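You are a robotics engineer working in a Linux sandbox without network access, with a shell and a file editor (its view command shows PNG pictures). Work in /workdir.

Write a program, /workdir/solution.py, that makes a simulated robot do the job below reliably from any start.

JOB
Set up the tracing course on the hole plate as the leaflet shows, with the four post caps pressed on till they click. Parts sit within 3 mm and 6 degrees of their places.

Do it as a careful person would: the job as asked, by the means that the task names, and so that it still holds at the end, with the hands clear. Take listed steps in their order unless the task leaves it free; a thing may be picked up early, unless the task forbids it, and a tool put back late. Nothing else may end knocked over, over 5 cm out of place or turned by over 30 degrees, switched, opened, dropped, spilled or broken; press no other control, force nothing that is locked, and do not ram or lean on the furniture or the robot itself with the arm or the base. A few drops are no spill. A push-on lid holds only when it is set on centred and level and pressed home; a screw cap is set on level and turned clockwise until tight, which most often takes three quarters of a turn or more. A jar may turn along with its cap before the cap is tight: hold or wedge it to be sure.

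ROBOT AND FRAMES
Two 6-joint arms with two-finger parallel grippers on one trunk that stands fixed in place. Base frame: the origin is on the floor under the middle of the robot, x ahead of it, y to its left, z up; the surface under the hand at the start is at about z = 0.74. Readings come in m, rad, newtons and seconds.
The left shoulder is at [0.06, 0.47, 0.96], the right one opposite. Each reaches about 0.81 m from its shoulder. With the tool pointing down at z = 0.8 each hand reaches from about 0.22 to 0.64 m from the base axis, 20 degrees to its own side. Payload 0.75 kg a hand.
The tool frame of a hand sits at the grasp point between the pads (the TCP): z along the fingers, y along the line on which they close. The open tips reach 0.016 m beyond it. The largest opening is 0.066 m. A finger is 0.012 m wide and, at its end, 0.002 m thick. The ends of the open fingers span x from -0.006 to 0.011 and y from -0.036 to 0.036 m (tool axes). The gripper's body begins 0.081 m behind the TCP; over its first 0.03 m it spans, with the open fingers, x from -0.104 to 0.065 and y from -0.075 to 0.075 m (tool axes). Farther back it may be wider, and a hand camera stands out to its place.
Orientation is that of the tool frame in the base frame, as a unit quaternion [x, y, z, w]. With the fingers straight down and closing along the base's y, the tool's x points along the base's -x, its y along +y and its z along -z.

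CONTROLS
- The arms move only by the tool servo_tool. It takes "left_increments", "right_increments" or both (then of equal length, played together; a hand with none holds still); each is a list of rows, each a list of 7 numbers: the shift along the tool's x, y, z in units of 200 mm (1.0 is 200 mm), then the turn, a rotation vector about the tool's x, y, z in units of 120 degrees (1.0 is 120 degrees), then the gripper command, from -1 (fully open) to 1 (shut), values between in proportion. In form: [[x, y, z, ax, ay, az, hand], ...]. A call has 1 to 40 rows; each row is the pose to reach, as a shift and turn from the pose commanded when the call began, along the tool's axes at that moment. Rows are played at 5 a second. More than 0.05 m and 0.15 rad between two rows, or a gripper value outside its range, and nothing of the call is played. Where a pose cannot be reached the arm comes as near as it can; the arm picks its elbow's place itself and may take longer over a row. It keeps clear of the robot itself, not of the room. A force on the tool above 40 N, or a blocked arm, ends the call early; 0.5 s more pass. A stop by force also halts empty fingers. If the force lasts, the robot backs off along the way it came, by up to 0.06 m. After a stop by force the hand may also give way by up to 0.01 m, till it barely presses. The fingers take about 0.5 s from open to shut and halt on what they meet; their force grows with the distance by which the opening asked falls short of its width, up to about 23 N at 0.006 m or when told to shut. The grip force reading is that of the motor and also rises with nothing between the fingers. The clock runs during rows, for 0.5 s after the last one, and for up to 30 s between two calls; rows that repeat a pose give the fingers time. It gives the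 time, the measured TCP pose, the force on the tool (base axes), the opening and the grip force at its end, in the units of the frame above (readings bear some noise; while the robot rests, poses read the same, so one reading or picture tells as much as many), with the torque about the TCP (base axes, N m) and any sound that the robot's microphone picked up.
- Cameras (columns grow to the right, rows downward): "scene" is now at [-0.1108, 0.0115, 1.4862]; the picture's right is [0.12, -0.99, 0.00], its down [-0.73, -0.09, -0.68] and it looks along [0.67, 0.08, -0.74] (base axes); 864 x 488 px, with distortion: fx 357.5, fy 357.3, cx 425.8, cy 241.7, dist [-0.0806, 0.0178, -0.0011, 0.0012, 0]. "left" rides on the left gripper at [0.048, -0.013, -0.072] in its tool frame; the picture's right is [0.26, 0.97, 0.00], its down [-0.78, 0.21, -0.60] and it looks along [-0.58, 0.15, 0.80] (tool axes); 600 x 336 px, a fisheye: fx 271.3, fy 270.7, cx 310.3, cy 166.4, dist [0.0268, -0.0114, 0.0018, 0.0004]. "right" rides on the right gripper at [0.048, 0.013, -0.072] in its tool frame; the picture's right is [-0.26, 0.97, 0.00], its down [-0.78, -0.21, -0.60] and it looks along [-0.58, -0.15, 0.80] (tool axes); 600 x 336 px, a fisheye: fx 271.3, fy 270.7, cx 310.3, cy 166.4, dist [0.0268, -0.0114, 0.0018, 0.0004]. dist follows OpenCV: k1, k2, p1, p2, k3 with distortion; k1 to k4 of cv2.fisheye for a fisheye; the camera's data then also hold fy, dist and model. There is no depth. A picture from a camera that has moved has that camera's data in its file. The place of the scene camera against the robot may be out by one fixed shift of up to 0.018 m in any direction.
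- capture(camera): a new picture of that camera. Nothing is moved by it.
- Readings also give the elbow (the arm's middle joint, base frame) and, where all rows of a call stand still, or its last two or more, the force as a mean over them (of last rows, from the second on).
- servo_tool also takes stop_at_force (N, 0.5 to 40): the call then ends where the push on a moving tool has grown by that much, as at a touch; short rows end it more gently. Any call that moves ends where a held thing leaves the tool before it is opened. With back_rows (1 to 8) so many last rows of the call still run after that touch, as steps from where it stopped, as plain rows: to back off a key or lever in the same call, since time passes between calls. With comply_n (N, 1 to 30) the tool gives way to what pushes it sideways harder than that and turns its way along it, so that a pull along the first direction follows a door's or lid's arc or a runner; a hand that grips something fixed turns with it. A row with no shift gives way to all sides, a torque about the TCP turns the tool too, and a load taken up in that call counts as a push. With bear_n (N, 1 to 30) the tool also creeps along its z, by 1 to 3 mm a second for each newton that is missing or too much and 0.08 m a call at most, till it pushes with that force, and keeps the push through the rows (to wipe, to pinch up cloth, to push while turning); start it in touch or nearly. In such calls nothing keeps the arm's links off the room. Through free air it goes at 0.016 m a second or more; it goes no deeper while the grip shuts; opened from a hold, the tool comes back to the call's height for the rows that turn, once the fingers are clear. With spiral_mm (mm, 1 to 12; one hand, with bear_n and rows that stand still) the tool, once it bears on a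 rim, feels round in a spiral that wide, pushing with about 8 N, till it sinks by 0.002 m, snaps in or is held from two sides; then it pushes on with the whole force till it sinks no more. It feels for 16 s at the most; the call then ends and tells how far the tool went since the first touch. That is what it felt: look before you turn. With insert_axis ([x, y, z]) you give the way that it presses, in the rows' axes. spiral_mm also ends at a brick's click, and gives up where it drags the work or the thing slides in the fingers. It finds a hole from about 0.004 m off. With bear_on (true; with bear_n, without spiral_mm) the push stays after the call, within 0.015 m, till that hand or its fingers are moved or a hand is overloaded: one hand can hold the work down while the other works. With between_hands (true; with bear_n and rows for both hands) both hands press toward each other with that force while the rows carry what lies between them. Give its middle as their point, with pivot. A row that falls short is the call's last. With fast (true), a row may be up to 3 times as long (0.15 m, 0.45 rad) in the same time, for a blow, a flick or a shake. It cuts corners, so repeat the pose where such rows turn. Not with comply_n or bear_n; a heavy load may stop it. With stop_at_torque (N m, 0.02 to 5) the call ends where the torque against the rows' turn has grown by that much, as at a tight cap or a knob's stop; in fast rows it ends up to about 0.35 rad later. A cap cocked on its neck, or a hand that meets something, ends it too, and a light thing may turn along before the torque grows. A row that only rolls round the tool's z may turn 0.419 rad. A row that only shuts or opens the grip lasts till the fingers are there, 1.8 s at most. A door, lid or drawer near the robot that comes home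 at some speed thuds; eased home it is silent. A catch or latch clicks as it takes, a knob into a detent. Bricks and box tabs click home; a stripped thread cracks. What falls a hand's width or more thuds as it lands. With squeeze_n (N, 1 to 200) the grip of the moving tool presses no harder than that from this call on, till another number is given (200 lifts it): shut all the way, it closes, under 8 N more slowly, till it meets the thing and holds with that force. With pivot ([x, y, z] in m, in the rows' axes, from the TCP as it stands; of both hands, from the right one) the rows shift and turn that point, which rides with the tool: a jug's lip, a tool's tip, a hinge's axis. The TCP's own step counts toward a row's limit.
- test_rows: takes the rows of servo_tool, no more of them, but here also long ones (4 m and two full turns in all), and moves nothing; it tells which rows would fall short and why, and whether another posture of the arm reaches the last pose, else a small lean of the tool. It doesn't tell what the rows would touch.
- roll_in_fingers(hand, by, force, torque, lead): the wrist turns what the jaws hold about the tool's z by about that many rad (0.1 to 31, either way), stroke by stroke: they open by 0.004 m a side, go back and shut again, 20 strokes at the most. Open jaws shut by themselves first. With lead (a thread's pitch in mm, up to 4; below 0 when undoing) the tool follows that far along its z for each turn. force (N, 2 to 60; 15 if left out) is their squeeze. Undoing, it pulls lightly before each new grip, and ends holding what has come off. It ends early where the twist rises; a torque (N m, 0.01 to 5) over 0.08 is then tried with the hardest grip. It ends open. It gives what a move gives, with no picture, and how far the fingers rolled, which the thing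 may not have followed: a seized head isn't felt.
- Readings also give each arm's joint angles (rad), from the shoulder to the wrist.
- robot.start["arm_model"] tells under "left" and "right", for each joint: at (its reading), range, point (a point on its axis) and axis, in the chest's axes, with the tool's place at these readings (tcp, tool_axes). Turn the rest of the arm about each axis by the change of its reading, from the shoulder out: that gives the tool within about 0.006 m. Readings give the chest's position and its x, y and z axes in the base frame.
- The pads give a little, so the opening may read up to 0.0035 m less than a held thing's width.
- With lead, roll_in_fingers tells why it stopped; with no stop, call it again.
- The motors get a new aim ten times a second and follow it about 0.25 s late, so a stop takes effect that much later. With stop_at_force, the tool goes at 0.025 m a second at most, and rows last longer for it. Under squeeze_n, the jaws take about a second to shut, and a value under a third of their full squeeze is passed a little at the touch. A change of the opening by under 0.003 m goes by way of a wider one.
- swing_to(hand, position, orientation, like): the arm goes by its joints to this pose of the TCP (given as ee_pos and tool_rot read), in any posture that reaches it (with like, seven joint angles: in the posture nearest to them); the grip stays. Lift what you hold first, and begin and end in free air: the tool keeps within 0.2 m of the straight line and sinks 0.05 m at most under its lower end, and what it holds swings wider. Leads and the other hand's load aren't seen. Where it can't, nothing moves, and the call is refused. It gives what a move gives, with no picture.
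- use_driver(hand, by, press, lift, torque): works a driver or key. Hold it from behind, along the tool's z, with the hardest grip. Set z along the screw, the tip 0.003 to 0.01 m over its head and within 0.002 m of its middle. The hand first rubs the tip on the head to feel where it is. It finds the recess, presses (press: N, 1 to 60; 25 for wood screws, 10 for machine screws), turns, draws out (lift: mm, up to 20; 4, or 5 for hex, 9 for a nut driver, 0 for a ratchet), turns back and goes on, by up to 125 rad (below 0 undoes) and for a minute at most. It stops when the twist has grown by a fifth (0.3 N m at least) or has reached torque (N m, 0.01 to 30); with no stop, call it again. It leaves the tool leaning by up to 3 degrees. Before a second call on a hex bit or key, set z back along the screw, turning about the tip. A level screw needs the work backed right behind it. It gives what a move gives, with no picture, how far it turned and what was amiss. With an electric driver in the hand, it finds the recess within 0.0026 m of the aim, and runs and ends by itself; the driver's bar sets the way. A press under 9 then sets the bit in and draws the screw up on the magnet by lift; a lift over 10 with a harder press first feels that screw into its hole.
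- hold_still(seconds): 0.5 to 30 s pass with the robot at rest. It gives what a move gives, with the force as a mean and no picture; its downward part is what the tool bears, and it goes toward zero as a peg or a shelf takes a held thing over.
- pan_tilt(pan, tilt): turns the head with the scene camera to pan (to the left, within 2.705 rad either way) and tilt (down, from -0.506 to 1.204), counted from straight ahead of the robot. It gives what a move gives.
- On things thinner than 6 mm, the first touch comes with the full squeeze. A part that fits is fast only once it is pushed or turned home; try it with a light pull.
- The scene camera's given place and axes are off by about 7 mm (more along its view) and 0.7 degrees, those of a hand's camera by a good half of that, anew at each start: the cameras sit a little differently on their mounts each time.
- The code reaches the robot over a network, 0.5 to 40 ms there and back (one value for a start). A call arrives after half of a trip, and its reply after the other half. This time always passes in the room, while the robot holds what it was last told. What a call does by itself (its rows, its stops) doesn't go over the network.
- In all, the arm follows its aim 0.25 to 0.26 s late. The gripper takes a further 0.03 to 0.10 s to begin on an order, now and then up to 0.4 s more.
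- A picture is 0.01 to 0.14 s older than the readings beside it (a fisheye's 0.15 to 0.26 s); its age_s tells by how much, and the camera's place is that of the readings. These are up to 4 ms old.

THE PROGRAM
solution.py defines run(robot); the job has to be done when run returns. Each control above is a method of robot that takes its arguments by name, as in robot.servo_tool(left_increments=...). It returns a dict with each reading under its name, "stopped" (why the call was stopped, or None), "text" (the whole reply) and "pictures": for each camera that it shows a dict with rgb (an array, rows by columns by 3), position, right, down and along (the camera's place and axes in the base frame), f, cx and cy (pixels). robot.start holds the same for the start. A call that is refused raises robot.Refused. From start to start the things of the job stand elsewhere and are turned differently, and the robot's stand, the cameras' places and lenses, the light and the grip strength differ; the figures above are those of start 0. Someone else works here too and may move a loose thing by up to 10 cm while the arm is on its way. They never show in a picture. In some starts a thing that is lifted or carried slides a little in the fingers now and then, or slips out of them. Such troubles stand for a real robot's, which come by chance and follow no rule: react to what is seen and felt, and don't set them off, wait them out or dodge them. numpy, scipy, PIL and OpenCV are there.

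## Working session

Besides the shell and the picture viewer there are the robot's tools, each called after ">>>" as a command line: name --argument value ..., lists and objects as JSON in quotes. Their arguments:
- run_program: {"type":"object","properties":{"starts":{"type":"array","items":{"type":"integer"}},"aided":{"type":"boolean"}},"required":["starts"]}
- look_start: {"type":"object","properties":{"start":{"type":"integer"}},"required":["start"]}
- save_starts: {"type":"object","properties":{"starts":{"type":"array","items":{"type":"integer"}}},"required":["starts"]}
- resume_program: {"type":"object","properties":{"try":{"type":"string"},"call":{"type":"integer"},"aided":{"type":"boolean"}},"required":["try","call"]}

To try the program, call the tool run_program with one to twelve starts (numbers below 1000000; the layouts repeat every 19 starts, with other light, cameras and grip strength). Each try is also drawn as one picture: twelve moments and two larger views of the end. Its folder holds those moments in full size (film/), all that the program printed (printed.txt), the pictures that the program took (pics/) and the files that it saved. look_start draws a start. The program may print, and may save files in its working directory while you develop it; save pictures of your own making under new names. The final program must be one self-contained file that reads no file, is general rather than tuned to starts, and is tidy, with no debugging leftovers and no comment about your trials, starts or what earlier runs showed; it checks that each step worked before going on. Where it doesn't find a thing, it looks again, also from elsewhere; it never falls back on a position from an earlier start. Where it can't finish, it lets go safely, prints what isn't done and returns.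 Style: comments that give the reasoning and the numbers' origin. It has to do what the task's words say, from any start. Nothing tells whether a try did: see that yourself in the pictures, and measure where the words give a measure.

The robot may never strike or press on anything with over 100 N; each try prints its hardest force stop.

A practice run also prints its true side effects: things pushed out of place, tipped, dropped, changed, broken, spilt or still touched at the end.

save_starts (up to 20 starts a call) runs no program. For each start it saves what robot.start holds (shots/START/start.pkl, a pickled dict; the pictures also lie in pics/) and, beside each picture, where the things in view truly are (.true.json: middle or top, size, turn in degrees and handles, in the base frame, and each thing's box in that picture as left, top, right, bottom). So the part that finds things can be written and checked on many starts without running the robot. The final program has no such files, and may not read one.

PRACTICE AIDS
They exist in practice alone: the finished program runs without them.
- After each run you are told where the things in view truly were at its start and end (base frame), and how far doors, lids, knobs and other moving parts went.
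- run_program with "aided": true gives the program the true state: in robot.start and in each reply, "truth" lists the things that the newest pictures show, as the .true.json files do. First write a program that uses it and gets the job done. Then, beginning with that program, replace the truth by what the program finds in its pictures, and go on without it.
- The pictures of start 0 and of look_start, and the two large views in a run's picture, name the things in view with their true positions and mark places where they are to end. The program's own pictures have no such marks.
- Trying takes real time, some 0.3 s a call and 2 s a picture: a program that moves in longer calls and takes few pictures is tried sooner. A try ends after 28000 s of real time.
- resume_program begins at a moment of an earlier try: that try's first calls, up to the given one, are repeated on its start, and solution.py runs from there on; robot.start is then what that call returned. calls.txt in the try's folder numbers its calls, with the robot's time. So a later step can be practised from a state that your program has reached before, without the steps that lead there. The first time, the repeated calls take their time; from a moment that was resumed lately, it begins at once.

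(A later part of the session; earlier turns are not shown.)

```bash
cd /workdir/dev; cat src/30_plate.py; cat t_asm.py t_plan.py t_why.py tb.py rv.py lib.py
```

```text
# ---------------------------------------------------------------- the hole plate
# Plate frame: origin in the middle of its top, x from column A to F, y from row 1 to 4.
# The holes are 40 mm apart and the orange name bar lies along row 1.

HOLES = {column + row: np.array([(i - 2.5) * 0.04, (j - 1.5) * 0.04, 0.0])
         for i, column in enumerate('ABCDEF') for j, row in enumerate('1234')}
HOLE_POINTS = np.array(list(HOLES.values()))
NAME_BAR = level_grid((-0.05, 0.051), (-0.084, -0.073), 5 * MM, 5 * MM).reshape(-1, 3)


def spot_darkness(grey, radius):
    """How much darker (0 to 1) each pixel is than its surroundings, for spots under that radius."""
    around = cv2.morphologyEx(grey, cv2.MORPH_CLOSE, disc(radius))
    return (around - grey) / (around + 10)


def find_plate(view):
    """The plate in a picture of the whole bench, by its pattern of holes; None if not seen."""
    step = 2 * MM
    grid = level_grid((0.15, 0.85), (-0.45, 0.45), DECK_Z, step)
    dark = spot_darkness(sample(view.grey, view.project(grid)), 5)
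    spots = np.clip(cv2.GaussianBlur(dark, (0, 0), 1.5) - cv2.GaussianBlur(dark, (0, 0), 5), -0.1, 0.1)
    best = (-np.inf, None, None)
    for yaw in np.arange(0, 180, 2) * DEG:
        pattern = np.zeros((141, 141), np.float32)
        cells = np.round((HOLE_POINTS @ rot_z(yaw).T)[:, :2] / step).astype(int) + 70
        pattern[cells[:, 0], cells[:, 1]] = 1 / len(cells)
        score = cv2.filter2D(spots, -1, pattern, borderType=cv2.BORDER_CONSTANT)
        at = np.unravel_index(score.argmax(), score.shape)
        if score[at] > best[0]:
            best = (score[at], grid[at], yaw)
    if best[0] < 0.035:
        return None
    return Pose(best[1], rot_z(best[2]))


def right_way_round(views, plate):
    """The holes look the same from both sides; the name bar tells which row is the first."""
    plates = [plate * Pose(R=rot_z(turn)) for turn in (0, np.pi)]
    orange = [sum(sample(view.colour('orange'), view.project(way.to_world(NAME_BAR))).sum() for view in views)
              for way in plates]
    return plates[int(np.argmax(orange))]


def dark_spots(view):
    """Middles of the small round dark patches: candidates for holes."""
    grey = cv2.GaussianBlur(view.grey, (0, 0), 0.7)
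    mask = (spot_darkness(grey, 18 if view.fisheye else 4) > 0.28) & (view.free > 0)
    _, _, stats, middles = cv2.connectedComponentsWithStats(mask.astype(np.uint8))
    area, box = stats[:, 4], stats[:, 2] * stats[:, 3]
    return middles[(area > 3) & (area < 1200) & (area > 0.5 * box)]


def camera_from_points(view, start, points, pixels, shift=0.03, turn=0.1):
    """The camera's pose that puts the points on the pixels, kept near start where they leave it open."""
    spread = np.repeat([shift, turn], 3)

    def residuals(x):
        return np.r_[(view.project(points, start.nudged(x * spread)) - pixels).ravel() / 0.3, x]

    return start.nudged(least_squares(residuals, np.zeros(6), loss='soft_l1', max_nfev=25).x * spread)


def hole_middles(view, camera, plate):
    """Indices of the holes that show as whole rings near their expected places, and their pixels."""
    angles = np.linspace(0, 2 * np.pi, 24, endpoint=False)
    spokes = np.c_[np.cos(angles), np.sin(angles), 0 * angles]
    radii = np.linspace(2 * MM, 8 * MM, 31)
    circle = np.c_[spokes[:, :2], np.ones(len(spokes))]
    pixels = view.project(plate.to_world(HOLE_POINTS[:, None, None] + spokes[:, None] * radii[:, None]), camera)
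    greys = sample(view.grey, pixels, cv2.INTER_CUBIC)
    found, middles = [], []
    for k in np.nonzero(view.shows(pixels).all(axis=(1, 2)))[0]:
        rise = np.maximum(np.diff(greys[k], axis=1), 0) ** 2
        edge = rise @ ((radii[1:] + radii[:-1]) / 2) / (rise.sum(axis=1) + 1e-9)
        fit = np.linalg.lstsq(circle, edge, rcond=None)[0]
        is_dark = np.mean(greys[k][:, :5]) < 0.8 * np.percentile(greys[k][:, -3:], 20)
        if is_dark and np.std(circle @ fit - edge) < 0.35 * MM and abs(fit[2] - 4.6 * MM) < 0.8 * MM:
            found.append(k)
            middles.append(HOLE_POINTS[k] + [fit[0], fit[1], 0])
    return np.array(found, int), view.project(plate.to_world(np.reshape(middles, (-1, 3))), camera)


def match_holes(view, plate, reach):
    """The plate's holes in a picture, if they lie within reach of where they are expected.

    Returns their indices, their pixels and the camera's pose that they imply, or None.
    """
    spots = dark_spots(view)
    if len(spots) < 4:
        return None
    holes = plate.to_world(HOLE_POINTS)
    flat = view.on_level(spots, DECK_Z)
    shifts = (flat[:, None] - holes[None]).reshape(-1, 3)
    shifts = shifts[np.linalg.norm(shifts, axis=1) < reach]
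    # Every pairing of a spot with a hole proposes a shift; the best supported ones are tried out.
    votes = np.exp(-np.sum((shifts[:, None] - shifts[None]) ** 2, axis=2) / (5 * MM) ** 2).sum(axis=1)
    best, tried = None, []
    for shift in shifts[np.argsort(-votes)]:
        if len(tried) == 6:
            break
        if any(np.linalg.norm(shift - other) < 15 * MM for other in tried):
            continue
        tried.append(shift)
        camera = view.pose.shifted(-shift)
        for limit in (8 * MM, 8 * MM, 4 * MM, 2 * MM):
            gaps = np.linalg.norm(view.project(holes, camera)[:, None] - spots[None], axis=2)
            near = gaps.min(axis=1) < limit * view.focal[0] / np.linalg.norm(holes - camera.p, axis=1) + 0.5
            if near.sum() < 4:
                break
            camera = camera_from_points(view, camera, holes[near], spots[gaps.argmin(axis=1)][near])
        else:
            if best is None or near.sum() > best[0]:
                best = (near.sum(), camera)
    if best is None:
        return None
    camera = best[1]
    # The pattern repeats, so it may have been matched a row or column off: count the spots on it.
    cells = plate.to_local(camera.to_world(view.pose.to_local(flat)))[:, :2] / 0.04 + [2.5, 1.5]
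    cells = np.round(cells[np.abs(cells - np.round(cells)).max(axis=1) < 0.08])
    steps = sorted(np.ndindex(5, 5), key=lambda step: np.abs(np.subtract(step, 2)).sum())
    counts = [np.all((cells + step - 2 >= 0) & (cells + step - 2 <= [5, 3]), axis=1).sum() for step in steps]
    if max(counts) > counts[0] + 1:
        camera = camera.shifted(plate.R[:, :2] @ np.subtract(steps[int(np.argmax(counts))], 2) * 0.04)
    for _ in range(2):
        found, pixels = hole_middles(view, camera, plate)
        if len(found) < 4:
            return None
        camera = camera_from_points(view, view.pose, holes[found], pixels)
    good = np.linalg.norm(view.project(holes[found], camera) - pixels, axis=1) < 0.8
    return (found[good], pixels[good], camera) if good.sum() >= 4 else None




def plate_through(view, plate, holes, pixels, shift, turn):
    """The plate, lying level, that has these holes on these pixels; shift and turn say how far it may be from plate."""
    model = plate.to_world(HOLE_POINTS[holes])
    gaps = (view.on_level(pixels, DECK_Z) - model)[:, :2]
    middle = model.mean(axis=0)
    swirl = np.cross(UP, model - middle)[:, :2]
    noise = (0.3 * MM) ** 2
    angle = np.sum(swirl * gaps) / (np.sum(swirl ** 2) + noise / turn ** 2)
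    move = np.r_[gaps.sum(axis=0) / (len(gaps) + noise / shift ** 2), 0]
    return Pose(middle + move, rot_z(angle)) * Pose(-middle) * plate


def plate_in(view, plate, reach):
    """The plate where a hand's picture shows it; None if it is not within reach of plate.

    Two holes just where they are expected are proof enough; else at least four must be matched.
    """
    found, pixels = hole_middles(view, view.pose, plate)
    for _ in range(2):
        if len(found) >= 2:
            seen = plate_through(view, plate, found, pixels, 3 * MM, 1 * DEG)
            found, pixels = hole_middles(view, view.pose, seen)
    if len(found) >= 2:
        seen = plate_through(view, plate, found, pixels, 3 * MM, 1 * DEG)
        if np.median(np.linalg.norm(view.on_level(pixels, DECK_Z) - seen.to_world(HOLE_POINTS[found]), axis=1)) < 0.8 * MM:
            return seen
    match = match_holes(view, plate, reach)
    if match is None:
        return None
    for _ in range(2):
        plate = plate_through(view, plate, match[0], match[1], reach, 10 * DEG)
    return plate


def plate_close_up(view, plate):
    """The plate as this very picture has it, from however few holes; play in the gears allows a little."""
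    camera = view.pose
    for _ in range(2):
        found, pixels = hole_middles(view, camera, plate)
        if len(found):
            camera = camera_from_points(view, view.pose, plate.to_world(HOLE_POINTS[found]), pixels, 1.2 * MM, 0.2 * DEG)
    return view.pose * camera.inv() * plate
from rv import *
import re
def assembly(steps,wires=True):
    b=Bench(Pose()); P=[]
    for st in steps:
        pcs=st.kind.seated_shape.pieces
        P+=[b.place(st).to_world(p) for p in pcs]
    return Shape(P)
def cases(name):
    cur=None; done=[]; out=[]
    for l in open(f'/workdir/runs/{name}/log.txt'):
        m=re.match(r't=\d+ (.*?) (left|right) tilt (-?\d+)',l)
        if m:
            cur=next((s for s in COURSE if s.name==m.group(1)),None); tilt=m.group(3); first=True
        if 'MISHAP' in l: cur=None
        m=re.search(r'#(\d+) seat (\[.*\]) holes (\d+)',l)
        if m and cur and first: out.append([cur,tilt,int(m.group(1)),int(m.group(3)),list(done),None]); first=False
        if cur and out and 'press' in l and out[-1][0] is cur and out[-1][5] is None: out[-1][5]=np.array(re.search(r'got \[([^\]]*)\]',l).group(1).split(),float)
        if 'check' in l and cur and cur not in done: done.append(cur)
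    return out
if __name__=='__main__':
  ims=[]
  for name in sys.argv[1:]:
    d=loadrun(name)
    for st,tilt,n,holes,done,got in cases(name):
        if st.kind.pegged: continue
        s=d['shots'][n]; v=mkview(s); seat=Pose(*s['seat']); pl=Pose(*[e for e in d['events'] if e['n']<=n][-1]['plate']); seat=Pose(seat.p,Bench(pl).place(st).R)
        v.free[cv2.dilate(paint(v,st.kind.shape.pieces,Pose(*s['fits'][0][1])),disc(2))>0]=0
        t0=time.time(); A=assembly([x for x in done if x is not st]); loc=Bench(Pose()).place(st); A=Shape([loc.to_local(p) for p in A.pieces])
        r,f=fit_shape([v],A,seat,np.array([1.2*MM,1.2*MM,0.8*MM,0.2*DEG,0.2*DEG,0.3*DEG]),(5,3,2,1.5))
        print(name[4:],st.name[:6],st.holes,tilt,n,'holes',holes,'asm',((seat.inv()*r).p/MM).round(1),'%.2f'%f,'felt',got,'%.1fs'%(time.time()-t0))
        im=np.ascontiguousarray(cv2.resize(np.clip(v.rgb[...,::-1]*1.1,0,255).astype(np.uint8),None,fx=2,fy=2,interpolation=cv2.INTER_CUBIC))
        px=outline(v,A,r,4)[1]
        for p in px[v.shows(px)]: cv2.circle(im,tuple((p*2+0.5).round().astype(int).tolist()),1,(255,0,255),-1)
        cv2.imwrite(f'/tmp/asm_{name[4:]}_{n}.png',lab(im[:400,340:860],f'{name} {n}'))
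from tb import *
cals={s:Calibration(s) for s in SIDES}
def desc(legs):
    if legs is None: return 'NONE'
    return '>'.join('%s%d'%(l.side[0].upper(),round(l.grip.tilt/DEG))+('w' if l.grip.width<0.01 else '@%d,%d'%tuple(l.grip.pad[[0,2]]*1000) if l.grip.width>0.021 else '') for l in legs)+'(%.1f)'%(sum(l.cost-LEG_COST for l in legs))
for s in map(int,sys.argv[1:]):
    b=truth_bench(s); free=list(b.parts); out=[]; t0=time.time()
    for st in COURSE:
        c=[p for p in free if p.kind is st.kind]
        if not c: out.append('?'); continue
        p=min(c,key=lambda p:np.linalg.norm(p.pose.p-b.plate.p)); t1=time.time(); legs=Planner(b,cals,p).route(b.place(st)); free.remove(p); p.pose=b.place(st)
        out.append(st.kind.name[:2]+':'+desc(legs)+('[%.0fs]'%(time.time()-t1) if time.time()-t1>5 else ''))
    print(s,'%.0fs'%(time.time()-t0),' '.join(out),flush=True)
from tb import *
import collections
cals={s:Calibration(s) for s in SIDES}
def why(s,idx,shift=None):
    b=truth_bench(s); free=list(b.parts)
    if shift is not None: b.plate=b.plate.nudged(np.r_[shift[0],shift[1],0,0,0,shift[2]*DEG])
    for st in COURSE[:idx+1]:
        p=min([p for p in free if p.kind is st.kind],key=lambda p:np.linalg.norm(p.pose.p-b.plate.p)); free.remove(p)
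        if st is not COURSE[idx]: p.pose=b.place(st)
    pl=Planner(b,cals,p)
    for name,pose in (('src',p.pose),('dst',b.place(st))):
        S=Station(pl,pose); out=collections.defaultdict(list)
        for side in SIDES:
            for n,(c,g) in enumerate(pl.grips):
                h=S.hold(side,n)[0]
                if h<np.inf: out[side].append(round(np.arctan2(g.R[0,2],-g.R[2,2])/DEG))
        print(s,st.name,name,(pose.p*1000).round(),round(heading(pose.R[:,0])/DEG),{k:sorted(set(v)) for k,v in out.items()})
    print('  stops',len(pl.stops()))
if __name__=='__main__':
    why(5,10); why(16,10); why(7,9)
from lib import *
KINDS={k.name:k for k in (START_CONE,FINISH_CONE,BALL,TEACH,ZIGZAG,WAVE,ARCH)}; KINDS.update({'course post':POST,'spacer ring':RING,'post cap':CAP})
def truth_bench(s):
    T=things(s); p=one(s,'hole plate'); plate=Pose([*p['centre'][:2],DECK_Z],rot_z(p['yaw']*DEG))
    posts=[t for t in T if t['name']=='course post']; B=Pose([*np.mean([t['centre'][:2] for t in posts],0),DECK_Z],rot_z((posts[0]['yaw']+90)*DEG))*Pose([-0.081,0,0])
    t=one(s,'arch contour'); A=Pose([*t['centre'][:2],DECK_Z],rot_z((t['yaw']+90)*DEG))*Pose([-0.034,0,0])
    if s==5: A=Pose([0.475,0.268,DECK_Z],rot_z(4*DEG))
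    b=Bench(plate); b.boards=[A,B]; b.front=B.p[0]-0.125-0.08
    for t in T:
        k=KINDS.get(t['name'])
        if k is None or k is CAP: continue
        if t['tilt']>20:
            R=rot_z(LY.get(s,t['yaw'])*DEG)@rot_y(np.pi/2); pose=Pose(np.array(t['centre'])-R[:,2]*k.height/2,R); pose.p[2]=TABLE_Z+0.01
        else: pose=Pose([*t['centre'][:2],t['foot_top_z'][0]+(0.002 if s==5 and k is WAVE else 0)],rot_z(t['yaw']*DEG))
        b.parts.append(Part(k,pose))
    b.parts+=[Part(CAP,B*Pose([-0.08,y,0])) for y in (-.075,-.025,.025,.075)]
    b.complete(); return b
LY={1:183,16:181,4:183,7:-88,18:117}
def lying():
    from surv import load
    for s,k in ((1,BALL),(16,BALL),(4,FINISH_CONE),(7,FINISH_CONE),(18,START_CONE)):
        V,sc,plate,G,fl=load(s); S=Survey([V[k] for k in (0,3,8,11)]+V[16:28],(0.22,0.74),(-0.66,0.5)); B=S.boards(); decks=[(plate,PLATE_SIZE)]+[(b,BOARD_SIZE) for b in B]
        P=S.find(k,decks,[],1); print(s,[(p.middle,heading(p.pose.R[:,2])/DEG,p.pose.R[2,2]) for p in P],one(s,k.name))
if __name__=='__main__': lying()
from lib import *
KINDS={k.name:k for k in (START_CONE,FINISH_CONE,BALL,TEACH,ZIGZAG,WAVE,ARCH,POST,RING,CAP)}
def loadrun(name):
    return pickle.load(open((glob.glob(f'/workdir/runs/{name}/out.pkl')+glob.glob(f'/workdir/runs/{name}*/out.pkl'))[0],'rb'))
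def mkview(s):
    pic=dict(s['pic'],rgb=cv2.imdecode(s['pic']['rgb'],1)[...,::-1]); v=View(pic,Pose(*s['cam']),s['white'])
    v.free[cv2.dilate(paint(v,fingers(s['gap']),Pose(*s['tool'])),disc(4))>0]=0; return v
def draw(d,n,plate=None,crop=None,sc=1):
    s=d['shots'][n]; v=mkview(s); im=np.clip(v.rgb[...,::-1]*1.1,0,255).astype(np.uint8)
    if sc!=1: im=cv2.resize(im,None,fx=sc,fy=sc,interpolation=cv2.INTER_CUBIC)
    im=np.ascontiguousarray(im); P=lambda p:tuple(((p+0.5)*sc-0.5).round().astype(int).tolist())
    for k,new,old in s['fits']:
        for p in outline(v,shape_at(KINDS[k],Pose(*new)),Pose(*new),6/sc)[1]: cv2.circle(im,P(p),1 if sc>1 else 0,(255,0,255),-1)
    if plate is not None:
        for p in v.project(plate.to_world(HOLE_POINTS)): cv2.circle(im,P(p),1,(0,255,0),-1)
    if crop: im=im[crop[1]*sc:crop[3]*sc,crop[0]*sc:crop[2]*sc]
    return lab(im,f"{n} {s['tag']}")
if __name__=='__main__':
    d=loadrun(sys.argv[1]); ns=[int(a) for a in sys.argv[2:] if a.isdigit()]
    pl=lambda n:Pose(*([e for e in d['events'] if e['n']<=n] or d['events'])[-1]['plate']) if 'p' in sys.argv and d['events'] else None
    if 'z' in sys.argv: show_grid([draw(d,n,pl(n),(170,20,430,300),2) for n in ns],3)
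    else: show_grid([draw(d,n,pl(n),(40,0,560,336)) for n in ns],3)
import glob,pickle,json,sys,time
for f in sorted(glob.glob('/workdir/dev/src/*.py')): exec(compile(open(f).read(),f,'exec'))
from show import grid as show_grid, lab
from truth import things, one
np.set_printoptions(precision=3,suppress=True,linewidth=170)
def loadpic(path):
    p=json.load(open(path[:-4]+'.json')); p['rgb']=cv2.imread(path)[...,::-1].copy(); return p
```

```bash
cd /workdir/dev; ls -t | head -30; ls /workdir/runs | tail -30; cat /workdir/solution.py | tail -70; sed -n 1,60p /workdir/runs/014_start10/log.txt | cut -c1-220
```

```text
t_plan.py
t_asm.py
t_why.py
exp_k.py
t_body.py
t_j.py
exp_j.py
rv.py
t_post.py
ed.py
t_s2.py
dlog.py
mk.sh
tb.py
src
t_edge.py
t_board.py
t_show.py
t_find.py
surv.py
col.py
mos.py
x3.py
body.py
stiff.py
sh.py
x2.py
x0.py
e4.py
con.py
007_start2
008_start3
009_start6
010_start13
011_start13
012_start0
012_start1
012_start10
012_start15
012_start16
012_start18
012_start4
012_start5
012_start7
012_start8
013_start3
014_start0
014_start1
014_start10
014_start18
014_start2
014_start4
015_start0
015_start4
016_start0
016_start4
017_start0
017_start4
018_start0
019_start0
        return self.plate * Pose(holes.mean(axis=0) + step.height * UP, rot_z(heading(holes[-1] - holes[0])))

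    def on_plate(self, pose):
        return bool(on_deck(self.decks[:1], pose.p)) and pose.p[2] > DECK_Z - PEG - 4 * MM

    def move_plate(self, plate):
        """The plate was seen elsewhere; what stands on it has gone along."""
        plate = Pose([*plate.p[:2], DECK_Z], rot_z(heading(plate.R[:, 0])))
        change = plate * self.plate.inv()
        for part in self.parts:
            if self.on_plate(part.pose):
                part.pose = change * part.pose
        self.plate = plate

    def points(self, without=None):
        """Points all over everything that stands on the table and the decks."""
        return np.concatenate([self.racks, self.plate.to_world(NAME_BAR)]
                              + [part.pose.to_world(part.kind.skin) for part in self.parts if part is not without])

    def safe_height(self):
        """Above this nothing is in the way; a contour on its board, the tallest loose thing, ends at 0.842."""
        return max(0.842, self.points()[:, 2].max()) + 0.018

    def ground(self, points, margin=0.0):
        return np.where(on_deck(self.decks, points, margin), DECK_Z, TABLE_Z)


FINGER_SHAPE, BODY_SHAPE = Shape(FINGER), Shape(HAND_BODY)
FINGER_SKIN, BODY_SKIN = FINGER_SHAPE.skin(6 * MM), BODY_SHAPE.skin(15 * MM)


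def hand_skin(gap):
    return np.concatenate([BODY_SKIN] + [(FINGER_SKIN + [0, gap / 2, 0]) * [1, sign, 1] for sign in (-1, 1)])


def tightness(bench, points, tool, gap):
    """How near the hand comes to the points or the ground: 0 with room to spare, inf if it may touch.

    The fingers are placed by sight to about a millimetre, and the body's outline is known to
    about 3 mm; the cost is 1 at twice that. Only the fingertips may skim the ground.
    """
    local = tool.to_local(points)
    local = local[(np.abs(local[:, 1]) < 0.1) & (np.abs(local[:, 0] + 0.025) < 0.11) & (local[:, 2] < 0.03)]
    folded = np.c_[local[:, 0], np.abs(local[:, 1]) - gap / 2, local[:, 2]]
    hand = tool.to_world(hand_skin(gap))
    above = hand[:, 2] - bench.ground(hand, 3 * MM)
    body = hand[:len(BODY_SKIN)]
    finger_room = FINGER_SHAPE.distance(folded[np.abs(folded[:, 0]) < 0.045]).min(initial=1) / MM
    body_room = min(BODY_SHAPE.distance(local[local[:, 2] < -0.05]).min(initial=1), above[:len(body)].min(),
                    np.min(bench.back + 0.6 * (body[:, 2] - TABLE_Z) - body[:, 0])) / (3 * MM)  # the leaflet leans back
    if finger_room < 0.7 or body_room < 0.5 or above.min() < 0.6 * MM:
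        return np.inf
    return np.exp(0.9 * (2 - finger_room)) + np.exp(1.2 * (2 - body_room))

import pickle
def run(robot):
    out=[]
    arms={s:Arm(robot,s) for s in SIDES}
    arms['left'].park(0.87); a=arms['right']; a.park(0.87)
    q0=np.array([40,50,38,-7,78,26])*DEG
    a.travel(forward('right',q0),0.87)
    c=inverse('right',a.commanded)
    for j,size in ((5,5),(0,1),(1,1.5),(4,0.3)):
      for tag,kw in (('plain',{}),('fast',dict(fast=True)),('comply',dict(comply_n=30)),('force',dict(stop_at_force=39)),('swing',None)):
        for k in range(14):
            c=c+np.eye(6)[j]*size*DEG*(-1)**k; pose=forward('right',c); t=a.reply['t']
            if kw is None: a.take(robot.swing_to(hand='right',position=pose.p.tolist(),like=np.insert(c,2,0).tolist(),orientation=Rotation.from_matrix(pose.R).as_quat().tolist())); a.commanded=pose
            else: a.drive([pose],**kw)
            out.append(((j,size,tag),c/DEG,a.q/DEG,a.reply['t']-t))
    pickle.dump(out,open('exp.pkl','wb'))
left [-0.3 -0.   0.4  1.  -0.   2.8] [-0.3  0.5 -5.1] [-0.3 -0.4 -0.   0.  -0.  -0. ]
right [-0.3  0.1  0.1  0.2  1.2  2.6] [ 4.3  6.  -7.7] [-0.   0.   0.  -0.   0.  -0.1]
    #29 plate (array([0.7, 1.1]), 0.09, 19)
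    #28 plate (array([-0. ,  2.1]), 0.03, 8)
    #30 plate (array([0.7, 0.1]), 0.04, 20)
    #31 plate (array([ 2.2, -2. ]), 0.0, 6)
survey #32 plate [453.4   8.2 762. ] -172.9 front 0.288 back 0.687 boards [([480.7, -271.4], 1), ([512.0, 276.8], -21)]
    arch c [545, 264, 768]; wave c [597, 244, 769]; zigzag [494, 284, 769]; start  [629, -5, 739]; finish [646, -382, 739]; gauge  [662, -427, 739]; teach  [667, -298, 740]; cap [402, -298, 761]; cap [402, -349, 762]; ca
t=124 start cone at A2 right tilt 50 pad [ 0.   0.  27.5] cost 1.5 from [629.  -5. 739.] to [550.  40. 748.] q [39. 68. 45.  2. 17. -3.] [ 43.  60.  58.  42.  16. -50.] open [34. 34.]
    #32 spot [-0.1 -0.4 -0.1] [0. 0. 0.] 0.68
      settle [-2.8 -1.7 -5.8]
    #33 spot [-0.1  0.6  0.7] [0. 0. 0.] 0.63
      settle [-0.1 -0.6 -2. ]
    #34 spot [-0.9 -0.4  0.3] [0. 0. 0.] 0.70
    #35 spot [ 0.  -0.   0.2] [0. 0. 0.] 0.71
    #36 inhand [-1.   0.3  0.4] [ 0.2 -1.5 -0. ] 0.74 gap 18.4
    #36 plate (array([-1.6, -0.9]), -0.09, 8)
    #37 inhand [-0.2  0.3  0.1] [ 0.3 -0.3  0. ] 0.68 gap 18.4
    #37 seat [0.4 0.  0.2] holes 4
      thread {} aim [0. 0. 8.] got [ 4.  -0.3 14.5] sink 14.0 rot [-0.1 -0.8  0.2] F [-7.9 -5.7  5.2]
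      thread {} aim [0. 0. 8.] got [ 2.9  0.1 12.9] sink 14.0 rot [-0.1 -0.6  0. ] F [-9.3 -7.7  7.1]
      thread {} aim [0. 0. 8.] got [ 1.7  0.9 10.9] sink 14.0 rot [-0.3 -0.4  0.1] F [-4.7 -2.5  3.8]
      press {'push': 0} aim [1.7 0.9 0. ] got [5.7 0.4 7.9] sink 14.0 rot [ 0.1 -0.8  0.2] F [-13.4 -10.1   8.8]
      press {'push': 2} aim [1.7 0.9 0. ] got [7.  0.2 7.4] sink 14.0 rot [-0.2 -1.3 -0.6] F [0.7 0.5 8.3]
    #38 plate (array([ 0.3, -0. ]), -0.0, 6)
    #38 seat [ 0.1  0.1 -0.1] holes 6
    #38 check [ 0.1 -0.   0.2] [ 0.1  0.1 -0. ] 0.66
t=221 finish cone at F3 right tilt 15 pad [ 0.  0. 23.] cost 0.1 from [ 646. -382.  739.] to [355. -25. 748.] q [ 11.  53.  62. -10.  53.  36.] [56. 40. 85.  0. 39. -1.] open [34. 34.]
    #39 spot [-0.3 -0.4 -0.1] [0. 0. 0.] 0.68
    #40 spot [-0.1  0.6  0.6] [0. 0. 0.] 0.72
      settle [0.5 1.4 0.4]
    #41 spot [-0.1  0.1  0.4] [0. 0. 0.] 0.72
    #42 inhand [-0.8  0.5  0.9] [ 1.1 -0.3  0. ] 0.71 gap 18.7
    #42 plate (array([0.8, 0.4]), 0.06, 9)
      settle [ 0.5 -1.6 -1.4]
    #43 inhand [-0.3  0.6  0.5] [ 0.6 -0.4  0. ] 0.70 gap 18.7
    #43 seat [-0.6 -0.1  0.1] holes 4
      thread {} aim [0. 0. 8.] got [ 1.1 -0.6 14.5] sink 14.0 rot [-0.3 -0.3  0.1] F [-1.4 -1.7 11.7]
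      thread {} aim [-0.6  0.3  8. ] got [0.4 1.4 9. ] sink 14.0 rot [-0.1 -0.2  0.1] F [1.2 0.5 3. ]
      press {'push': 0} aim [0.4 1.4 0. ] got [0.3 1.  4.9] sink 14.0 rot [-0.1  0.2  0. ] F [-6.1 -8.8  9.3]
      press {'push': 2} aim [0.4 1.4 0. ] got [0.2 1.1 3.8] sink 14.0 rot [-0.1  0.   0. ] F [-0.5 -1.9 10.2]
    #44 plate (array([-0. , -0.2]), -0.06, 13)
    #44 seat [ 0.1  0.  -0.1] holes 13
    #44 check [ 0.2  0.  -0.2] [-0.   0.2  0. ] 0.66
t=263 gauge ball at D3 right tilt 20 pad [ 0.  0. 23.] cost 0.0 from [ 662. -427.  739.] to [435. -15. 748.] q [ 5. 51. 67. -2. 42.  6.] [51. 48. 72. -2. 40.  5.] open [34. 34.]
    #45 spot [-0.2  0.5 -0.1] [0. 0. 0.] 0.73
    #46 spot [0.2 0.1 0.4] [0. 0. 0.] 0.73
    #47 inhand [-0.6 -0.1  0.3] [-0.1  0.2  0. ] 0.70 gap 18.3
    #47 plate (array([-0. , -0.4]), -0.02, 12)
    #48 inhand [ 0.   0.1 -0. ] [ 0.1 -0.  -0. ] 0.65 gap 18.3
    #48 seat [-0.3  0.4  0.1] holes 6
      thread {} aim [0. 0. 8.] got [-0.1 -0.1  7.3] sink 14.0 rot [ 0.2  0.2 -0.4] F [-4.7 -6.7  1.8]
      press {'push': 0} aim [-0.1 -0.1  0. ] got [-0.1  0.1  0. ] sink 14.0 rot [ 0.2 -0.3 -0.3] F [1.3 1.7 2.2]
    #49 plate (array([-0.1,  0.5]), 0.05, 13)
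    #49 seat [ 0.   0.  -0.1] holes 13
    #49 check [ 0.  -0.  -0.1] [-0.1  0.1  0. ] 0.72
t=296 teach point at C2 right tilt 20 pad [ 0.  0. 23.] cost 0.1 from [ 667. -298.  740.] to [470.  30. 748.] q [17. 57. 55. -3. 48.  8.] [51. 61. 46. -2. 53.  5.] open [34. 34.]
    #50 spot [ 0.1  0.1 -0.1] [0. 0. 0.] 0.62
      settle [1.9 0.7 1.7]
    #51 spot [-0.8  0.2  0.3] [0. 0. 0.] 0.76
```

```bash
cd /workdir/dev; grep -n "zigzag contour at" /workdir/runs/014_start10/log.txt | head -2; awk '/zigzag contour at|stage zigzag/{f=1} f' /workdir/runs/014_start10/log.txt | grep -v "spot\|plate (" | cut -c1-170 | head -90; cat t_j.py | head -40
```

```text
138:t=167 zigzag contour at B4-E4 left tilt 40 pad [-30.    0.    7.5] cost 2.2 from [494. 284. 769.] to [460. -52. 792.] q [   4.   45.   84.   41.   69. -129.] [ 66.  67.  35. -41.  70.  85.] open [36. 36.]
151:t=553 zigzag contour at B4-E4 left tilt 45 pad [-10.    0.    7.5] cost 2.9 from [502. 298. 766.] to [460. -50. 792.] q [   3.   46.   85.   47.   69. -131.] [ 66.  68.  35. -46.  69.  87.] open [36. 31.]
t=167 zigzag contour at B4-E4 left tilt 40 pad [-30.    0.    7.5] cost 2.2 from [494. 284. 769.] to [460. -52. 792.] q [   4.   45.   84.   41.   69. -129.] [ 66.  67.  
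      settle [-2.2 -0.  -0.4]
      >> 519.7 ['stopped in row 4 (left hand): the held thing left the tool; the commanded pose is now the measured one']
!! MISHAP the left arm was stopped: stopped in row 4 (left hand): the held thing left the tool; the commanded pose is now the measured one
    #89 plate None
survey #98 plate [452.3   9.2 762. ] -172.9 front 0.288 back 0.667 boards [([480.6, -271.7], 1), ([512.1, 276.7], -21)]
    arch c [546, 264, 769]; wave c [597, 244, 769]; cap [402, -299, 761]; cap [403, -349, 760]; cap [400, -198, 760]; cap [401, -248, 760]; ring [442, 341, 762]; ring [42
t=553 zigzag contour at B4-E4 left tilt 45 pad [-10.    0.    7.5] cost 2.9 from [502. 298. 766.] to [460. -50. 792.] q [   3.   46.   85.   47.   69. -131.] [ 66.  68.  
    #101 inhand [-1.5  0.4  0.6] [-0.2  0.6  0.3] 0.56 gap 21.3
      settle [-0.7 -0.1 -1.5]
    #102 inhand [ 0.8  0.2 -0.4] [-0.3 -0.3 -0.4] 0.56 gap 21.3
    #102 seat [-0.4 -1.   0.4] holes 4
      thread {} aim [ 0.  0. 22.] got [-0.5  1.7 18.3] sink 28.0 rot [ 0.6  0.1 -0.1] F [ 1.5 -4.2  0.6]
    #103 inhand [-0.   0.2 -0. ] [ 0.3 -0.2  0. ] 0.53 gap 21.3
      press {'push': 0} aim [-0.5  2.2  0. ] got [-0.3  0.8  0.2] sink 28.0 rot [-0.3 -0.8 -0.6] F [  6.8 -14.3   1.9]
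    #104 seat [-1.6 -0.9  1.3] holes 10
    #104 check [0.1 0.4 0.1] [-0.   0.5 -0. ] 0.70
t=631 wave contour at B1-E1 left tilt 5 pad [10.   0.   5.5] cost 1.0 from [597. 244. 769.] to [446.  68. 792.] q [ 22.  59.  46.   5.  74. -90.] [47. 51. 58. -4. 68. 55.
      settle [-2.8 -1.2 -1.1]
      settle [-1.5  2.2 -3.1]
      settle [ 1.7 -0.8  1.2]
    #109 inhand [-0.7  0.8 -1.7] [ 0.5 -4.2  0.3] 0.67 gap 21.3
    #110 inhand [ 0.4  0.  -0.4] [-0.3 -0.3 -0.1] 0.68 gap 21.3
    #110 seat [ 0.2 -0.2 -0.4] holes 2
      thread {} aim [ 0.  0. 22.] got [-0.5  1.8 20.6] sink 28.0 rot [ 0.5  0.3 -0. ] F [-1.6  0.3  1.8]
    #111 inhand [-0.   0.   0.2] [ 0.  -0.1  0.1] 0.66 gap 21.3
      press {'push': 0} aim [-0.3  2.2  0. ] got [-1.3  1.9 -0.7] sink 28.0 rot [-0.1  0.1  0.1] F [ 4.6 -5.3  2.4]
    #112 seat [ 0.2 -0.2 -0.5] holes 4
    #112 check [0.5 0.9 0.4] [0.4 1.1 0. ] 0.79
t=683 arch contour at B1-B4 left tilt 20 pad [-10.    0.    5.5] cost 0.6 from [546. 264. 769.] to [512.  15. 800.] q [ 32.  50.  67. -22.  68. 109.] [ 40.  59.  43.  15.
    #115 inhand [-0.   0.3 -0.2] [-0.5 -0.1 -0.5] 0.73 gap 21.5
      settle [-0.8  1.2 -3.3]
    #116 inhand [ 0.5 -0.   0. ] [-0.1  0.3  0.1] 0.72 gap 21.5
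    #116 seat [-1.4 -1.7 -1.1] holes 3
      thread {} aim [ 0.  0. 14.] got [ 0.5  1.  18.8] sink 20.0 rot [ 0.3 -0.2 -0.1] F [-0.3  1.2  3.5]
    #117 inhand [-0.8  0.1 -0.4] [0.  2.7 0.4] 0.72 gap 21.5
      thread {} aim [-0.1 -0.6 14. ] got [-1.4  0.3 10.9] sink 20.0 rot [ 0.2  0.3 -0. ] F [ 1.  -1.6  1.5]
    #118 inhand [ 0.3 -0.   0. ] [-0.1  0.3  0.1] 0.71 gap 21.5
      press {'push': 0} aim [-1.2  0.1  0. ] got [-0.5 -0.7 -0.5] sink 20.0 rot [-0.   0.1 -0.1] F [ 1.1 -2.   6.5]
    #119 seat [ 0.  -1.3 -1.3] holes 5
    #119 check [ 0.1 -0.1 -1. ] [0.2 0.  0. ] 0.70
t=725 ring at E4 left tilt -50 pad [0.  0.  7.8] cost 2.1 from [420. 275. 761.] to [400. -58. 800.] q [ 45.  53.  76. -33.  90. -33.] [ 72.  63.  47. -54.  69. -81.] open
    #123 inhand [0.2 0.6 1.3] [0.  1.8 0. ] 0.68 gap 17.7
      settle [-0.8  0.5 -6.2]
    #124 inhand [ 0.1 -0.2  0.3] [ 0.1  0.7 -0. ] 0.71 gap 17.7
    #124 seat [0.  0.4 0. ] holes 4
      thread {} aim [ 0.  0. 14.] got [ 0.3 -1.4 12. ] sink 20.0 rot [-0.3 -0.1 -0.1] F [-2.8  8.1  2.8]
      press {'push': 0} aim [ 0.3 -1.4  0. ] got [ 0.2 -1.4  2.7] sink 20.0 rot [ 0.2 -0.1  0. ] F [-0.6  2.7  3.8]
      press {'push': 2} aim [ 0.3 -1.4  0. ] got [-0.  -0.2  2.3] sink 20.0 rot [0.2 0.1 0.2] F [-5.7 13.   4.7]
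    #125 seat [-0.2 -0.1  0.3] holes 6
    #125 check [-0.   0.1  1.8] [-0. -0.  0.] 0.73
t=765 ring at E1 left tilt 5 pad [0.  0.  7.8] cost 0.2 from [442. 341. 762.] to [385.  57. 800.] q [ 19.  27. 111.   0.  37.  -2.] [53. 42. 73. -4. 62. 52.] open [34. 34
    #128 inhand [ 0.4  0.7 -0.4] [-0.2 -0.7  0. ] 0.56 gap 19.0
    #129 inhand [-0.1 -0.   0.4] [ 0.1 -2.2 -0. ] 0.66 gap 19.0
    #129 seat [-0.5 -0.8 -0.4] holes 2
      thread {} aim [ 0.  0. 14.] got [-0.6 -0.3 11.8] sink 20.0 rot [0.  0.2 0.2] F [ 0.9 -1.4  1.6]
      press {'push': 0} aim [-0.6 -0.3  0. ] got [ 0.3 -0.2  0.6] sink 20.0 rot [ 0.3 -0.2 -0.2] F [ 0.6 -0.5  4.9]
    #130 seat [ 0.1  0.  -0.1] holes 7
    #130 check [ 0.1 -0.   1.5] [ 0.  0. -0.] 0.76
t=587 cap at B4 right tilt 15 pad [ 0.  0. 14.] cost 0.8 from [ 400. -198.  760.] to [520. -44. 809.] q [ 39.  26. 112.   1.  26.  -2.] [43. 56. 45. -2. 65.  7.] open [32
    #133 inhand [-0.  -0.4  0. ] [-0.  0. -0.] 0.72 gap 17.0
    #134 inhand [-0.1  0.1  0.1] [-0.1  0.4 -0. ] 0.72 gap 17.0
    #134 seat [-0.   0.5 -0.3] holes 3
      settle [-0.2 -0.9 -1.6]
      thread {} aim [0. 0. 5.] got [0.4 0.4 7. ] sink 11.0 rot [ 0.2 -0.3 -0. ] F [0.  1.  3.3]
      press {'push': 0} aim [0.4 0.4 0. ] got [ 3.1 -0.1  3.5] sink 11.0 rot [ 0.1 -0.7 -0.1] F [-10.7 -10.8   1. ]
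      >> 832.7 ['heard: snap']
      press {'push': 2} aim [0.4 0.4 0. ] got [ 1.   0.3 -0.4] sink 11.0 rot [-0.1 -0.2  0.1] F [0.8 0.2 5.9]
    #135 seat [ 0.   0.1 -0.1] holes 3
    #135 check [ 0.  -0.   0.6] [-0.1 -0.  -0. ] 0.74
t=839 stage cap right tilt 20 pad [ 0.  0. 10.] cost 0.5 from [ 401. -248.  760.] to [322. 120. 740.] q [ 36.  22. 123. -19.  16.  33.] [68. 64. 44. -8. 53. 21.] open [32
      settle [-0.8 -1.  -1.3]
    #138 inhand [ 0.4 -0.4  0.1] [-0.   0.6 -0. ] 0.62 gap 17.0
      press {'push': 0} aim [0. 0. 0.] got [-0.3 -0.9  0. ] sink 0.0 rot [-0.1 -0.  -0.2] F [2.4 2.9 6.9]
t=805 cap at B1 left tilt 10 pad [ 0.  0. 14.] cost 0.3 from [323. 119. 740.] to [505.  74. 809.] q [ 53.  31. 107.  -1.  32.   4.] [42. 51. 52. -2. 67. 10.] open [32. 32
    #143 inhand [-0.1  0.5 -0.7] [0.1 0.7 0. ] 0.74 gap 16.9
    #144 inhand [-0.3  0.1  0.1] [0.2 0.6 0. ] 0.72 gap 16.9
    #144 seat [-0.1 -0.3 -0.5] holes 2
      settle [ 0.3 -0.2  1.5]
      thread {} aim [0. 0. 5.] got [ 0.1 -0.8  3.7] sink 11.0 rot [-0.1  0.1  0.2] F [-0.4 -0.5  1.5]
      press {'push': 0} aim [ 0.1 -0.8  0. ] got [ 0.2 -0.7  0.4] sink 11.0 rot [-0.1 -0.1  0.2] F [ 1.1 -0.5  4.7]
      >> 911.1 ['heard: snap']
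      press {'push': 2} aim [ 0.1 -0.8  0. ] got [ 0.9 -0.4 -0.5] sink 11.0 rot [-0.   0.1  0.1] F [-10.2   8.6   3.1]
    #145 seat [ 0.2 -0.3 -0.7] holes 5
    #145 check [ 0.1 -0.2  1.4] [ 0.1 -0.   0. ] 0.72
t=880 cap at E4 right tilt 10 pad [ 0.  0. 10.] cost 0.0 from [ 402. -299.  761.] to [400. -59. 809.] q [ 26.  22. 121.   1.  27.  -5.] [51. 38. 78. -1. 54.  4.] open [32
    #148 inhand [-0.1 -0.2  0. ] [ 0.1  0.1 -0. ] 0.68 gap 16.8
      settle [ 1.1 -0.2  1.6]
    #149 inhand [-0.3 -0.1  0. ] [-0.1  0.6  0. ] 0.69 gap 16.8
    #149 seat [-0.4 -0.   0. ] holes 4
from lib import *
import itertools
np.set_printoptions(precision=2,suppress=True,linewidth=220)
for st in (0,4):
    out,rec,body=pickle.load(open(f'/workdir/runs/017_start{st}/exp.pkl','rb'))
    for (tag,b),g in itertools.groupby(out,key=lambda r:r[:2]):
        g=list(g); e=np.array([r[3]-r[2] for r in g]); print(tag,'sd',e.std(0),'e2',e[:10,2])
    for (side,b),g in itertools.groupby(rec,key=lambda r:r[:2]):
        g=list(g); e=np.array([r[6]-r[5] for r in g])/DEG; mv=np.array([r[6]-r[4] for r in g])/DEG; dc=np.array([r[5]-r[3] for r in g])/DEG
        ld=gravity_load(side,g[0][6]); s='%5s %3d ld %.1f %.1f '%(side,b,ld[1],ld[2])
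        for j in (0,1,2,4):
            th=[0.3,0.6,0.6,0,0.3][j]; up=(mv[:,j]>th)&(dc[:,j]>0); dn=(mv[:,j]<-th)&(dc[:,j]<0)
            u,d=e[up,j],e[dn,j]; s+='| j%d sag %5.2f fr %5.2f sd %.2f '%(j,(u.mean()+d.mean())/2,(d.mean()-u.mean())/2,np.r_[u-u.mean(),d-d.mean()].std())
        print(s)
```

```bash
cd /workdir/runs; cat 01[2-4]_start*/log.txt | grep ">>" | sed 's/^ *>> [0-9.]* //; s/[0-9][0-9.]*/N/g' | sort | uniq -c | sort -rn | cut -c1-330 | head -20; cp -r /workdir/dev/src /tmp/src_014b 2>/dev/null; ls /tmp/src_014 | head -3
```

```text
    240 ["right joints allow a turn about the tool's z of: [N, -N]"]
    101 ["left joints allow a turn about the tool's z of: [N, -N]"]
     22 ['right hand out of reach, approached as far as the arm can: row N (row N: the arm is stretched; short by N m and N rad)']
     14 ["right hand out of reach, approached as far as the arm can: row N (row N: the arm would meet the robot's body; short by N m and N rad)"]
      7 ['heard: snap']
      2 ['heard: pop']
      1 ['stopped in row N (left hand): the held thing left the tool; the commanded pose is now the measured one']
      1 ['heard: thud']
00_head.py
10_geom.py
20_view.py
```

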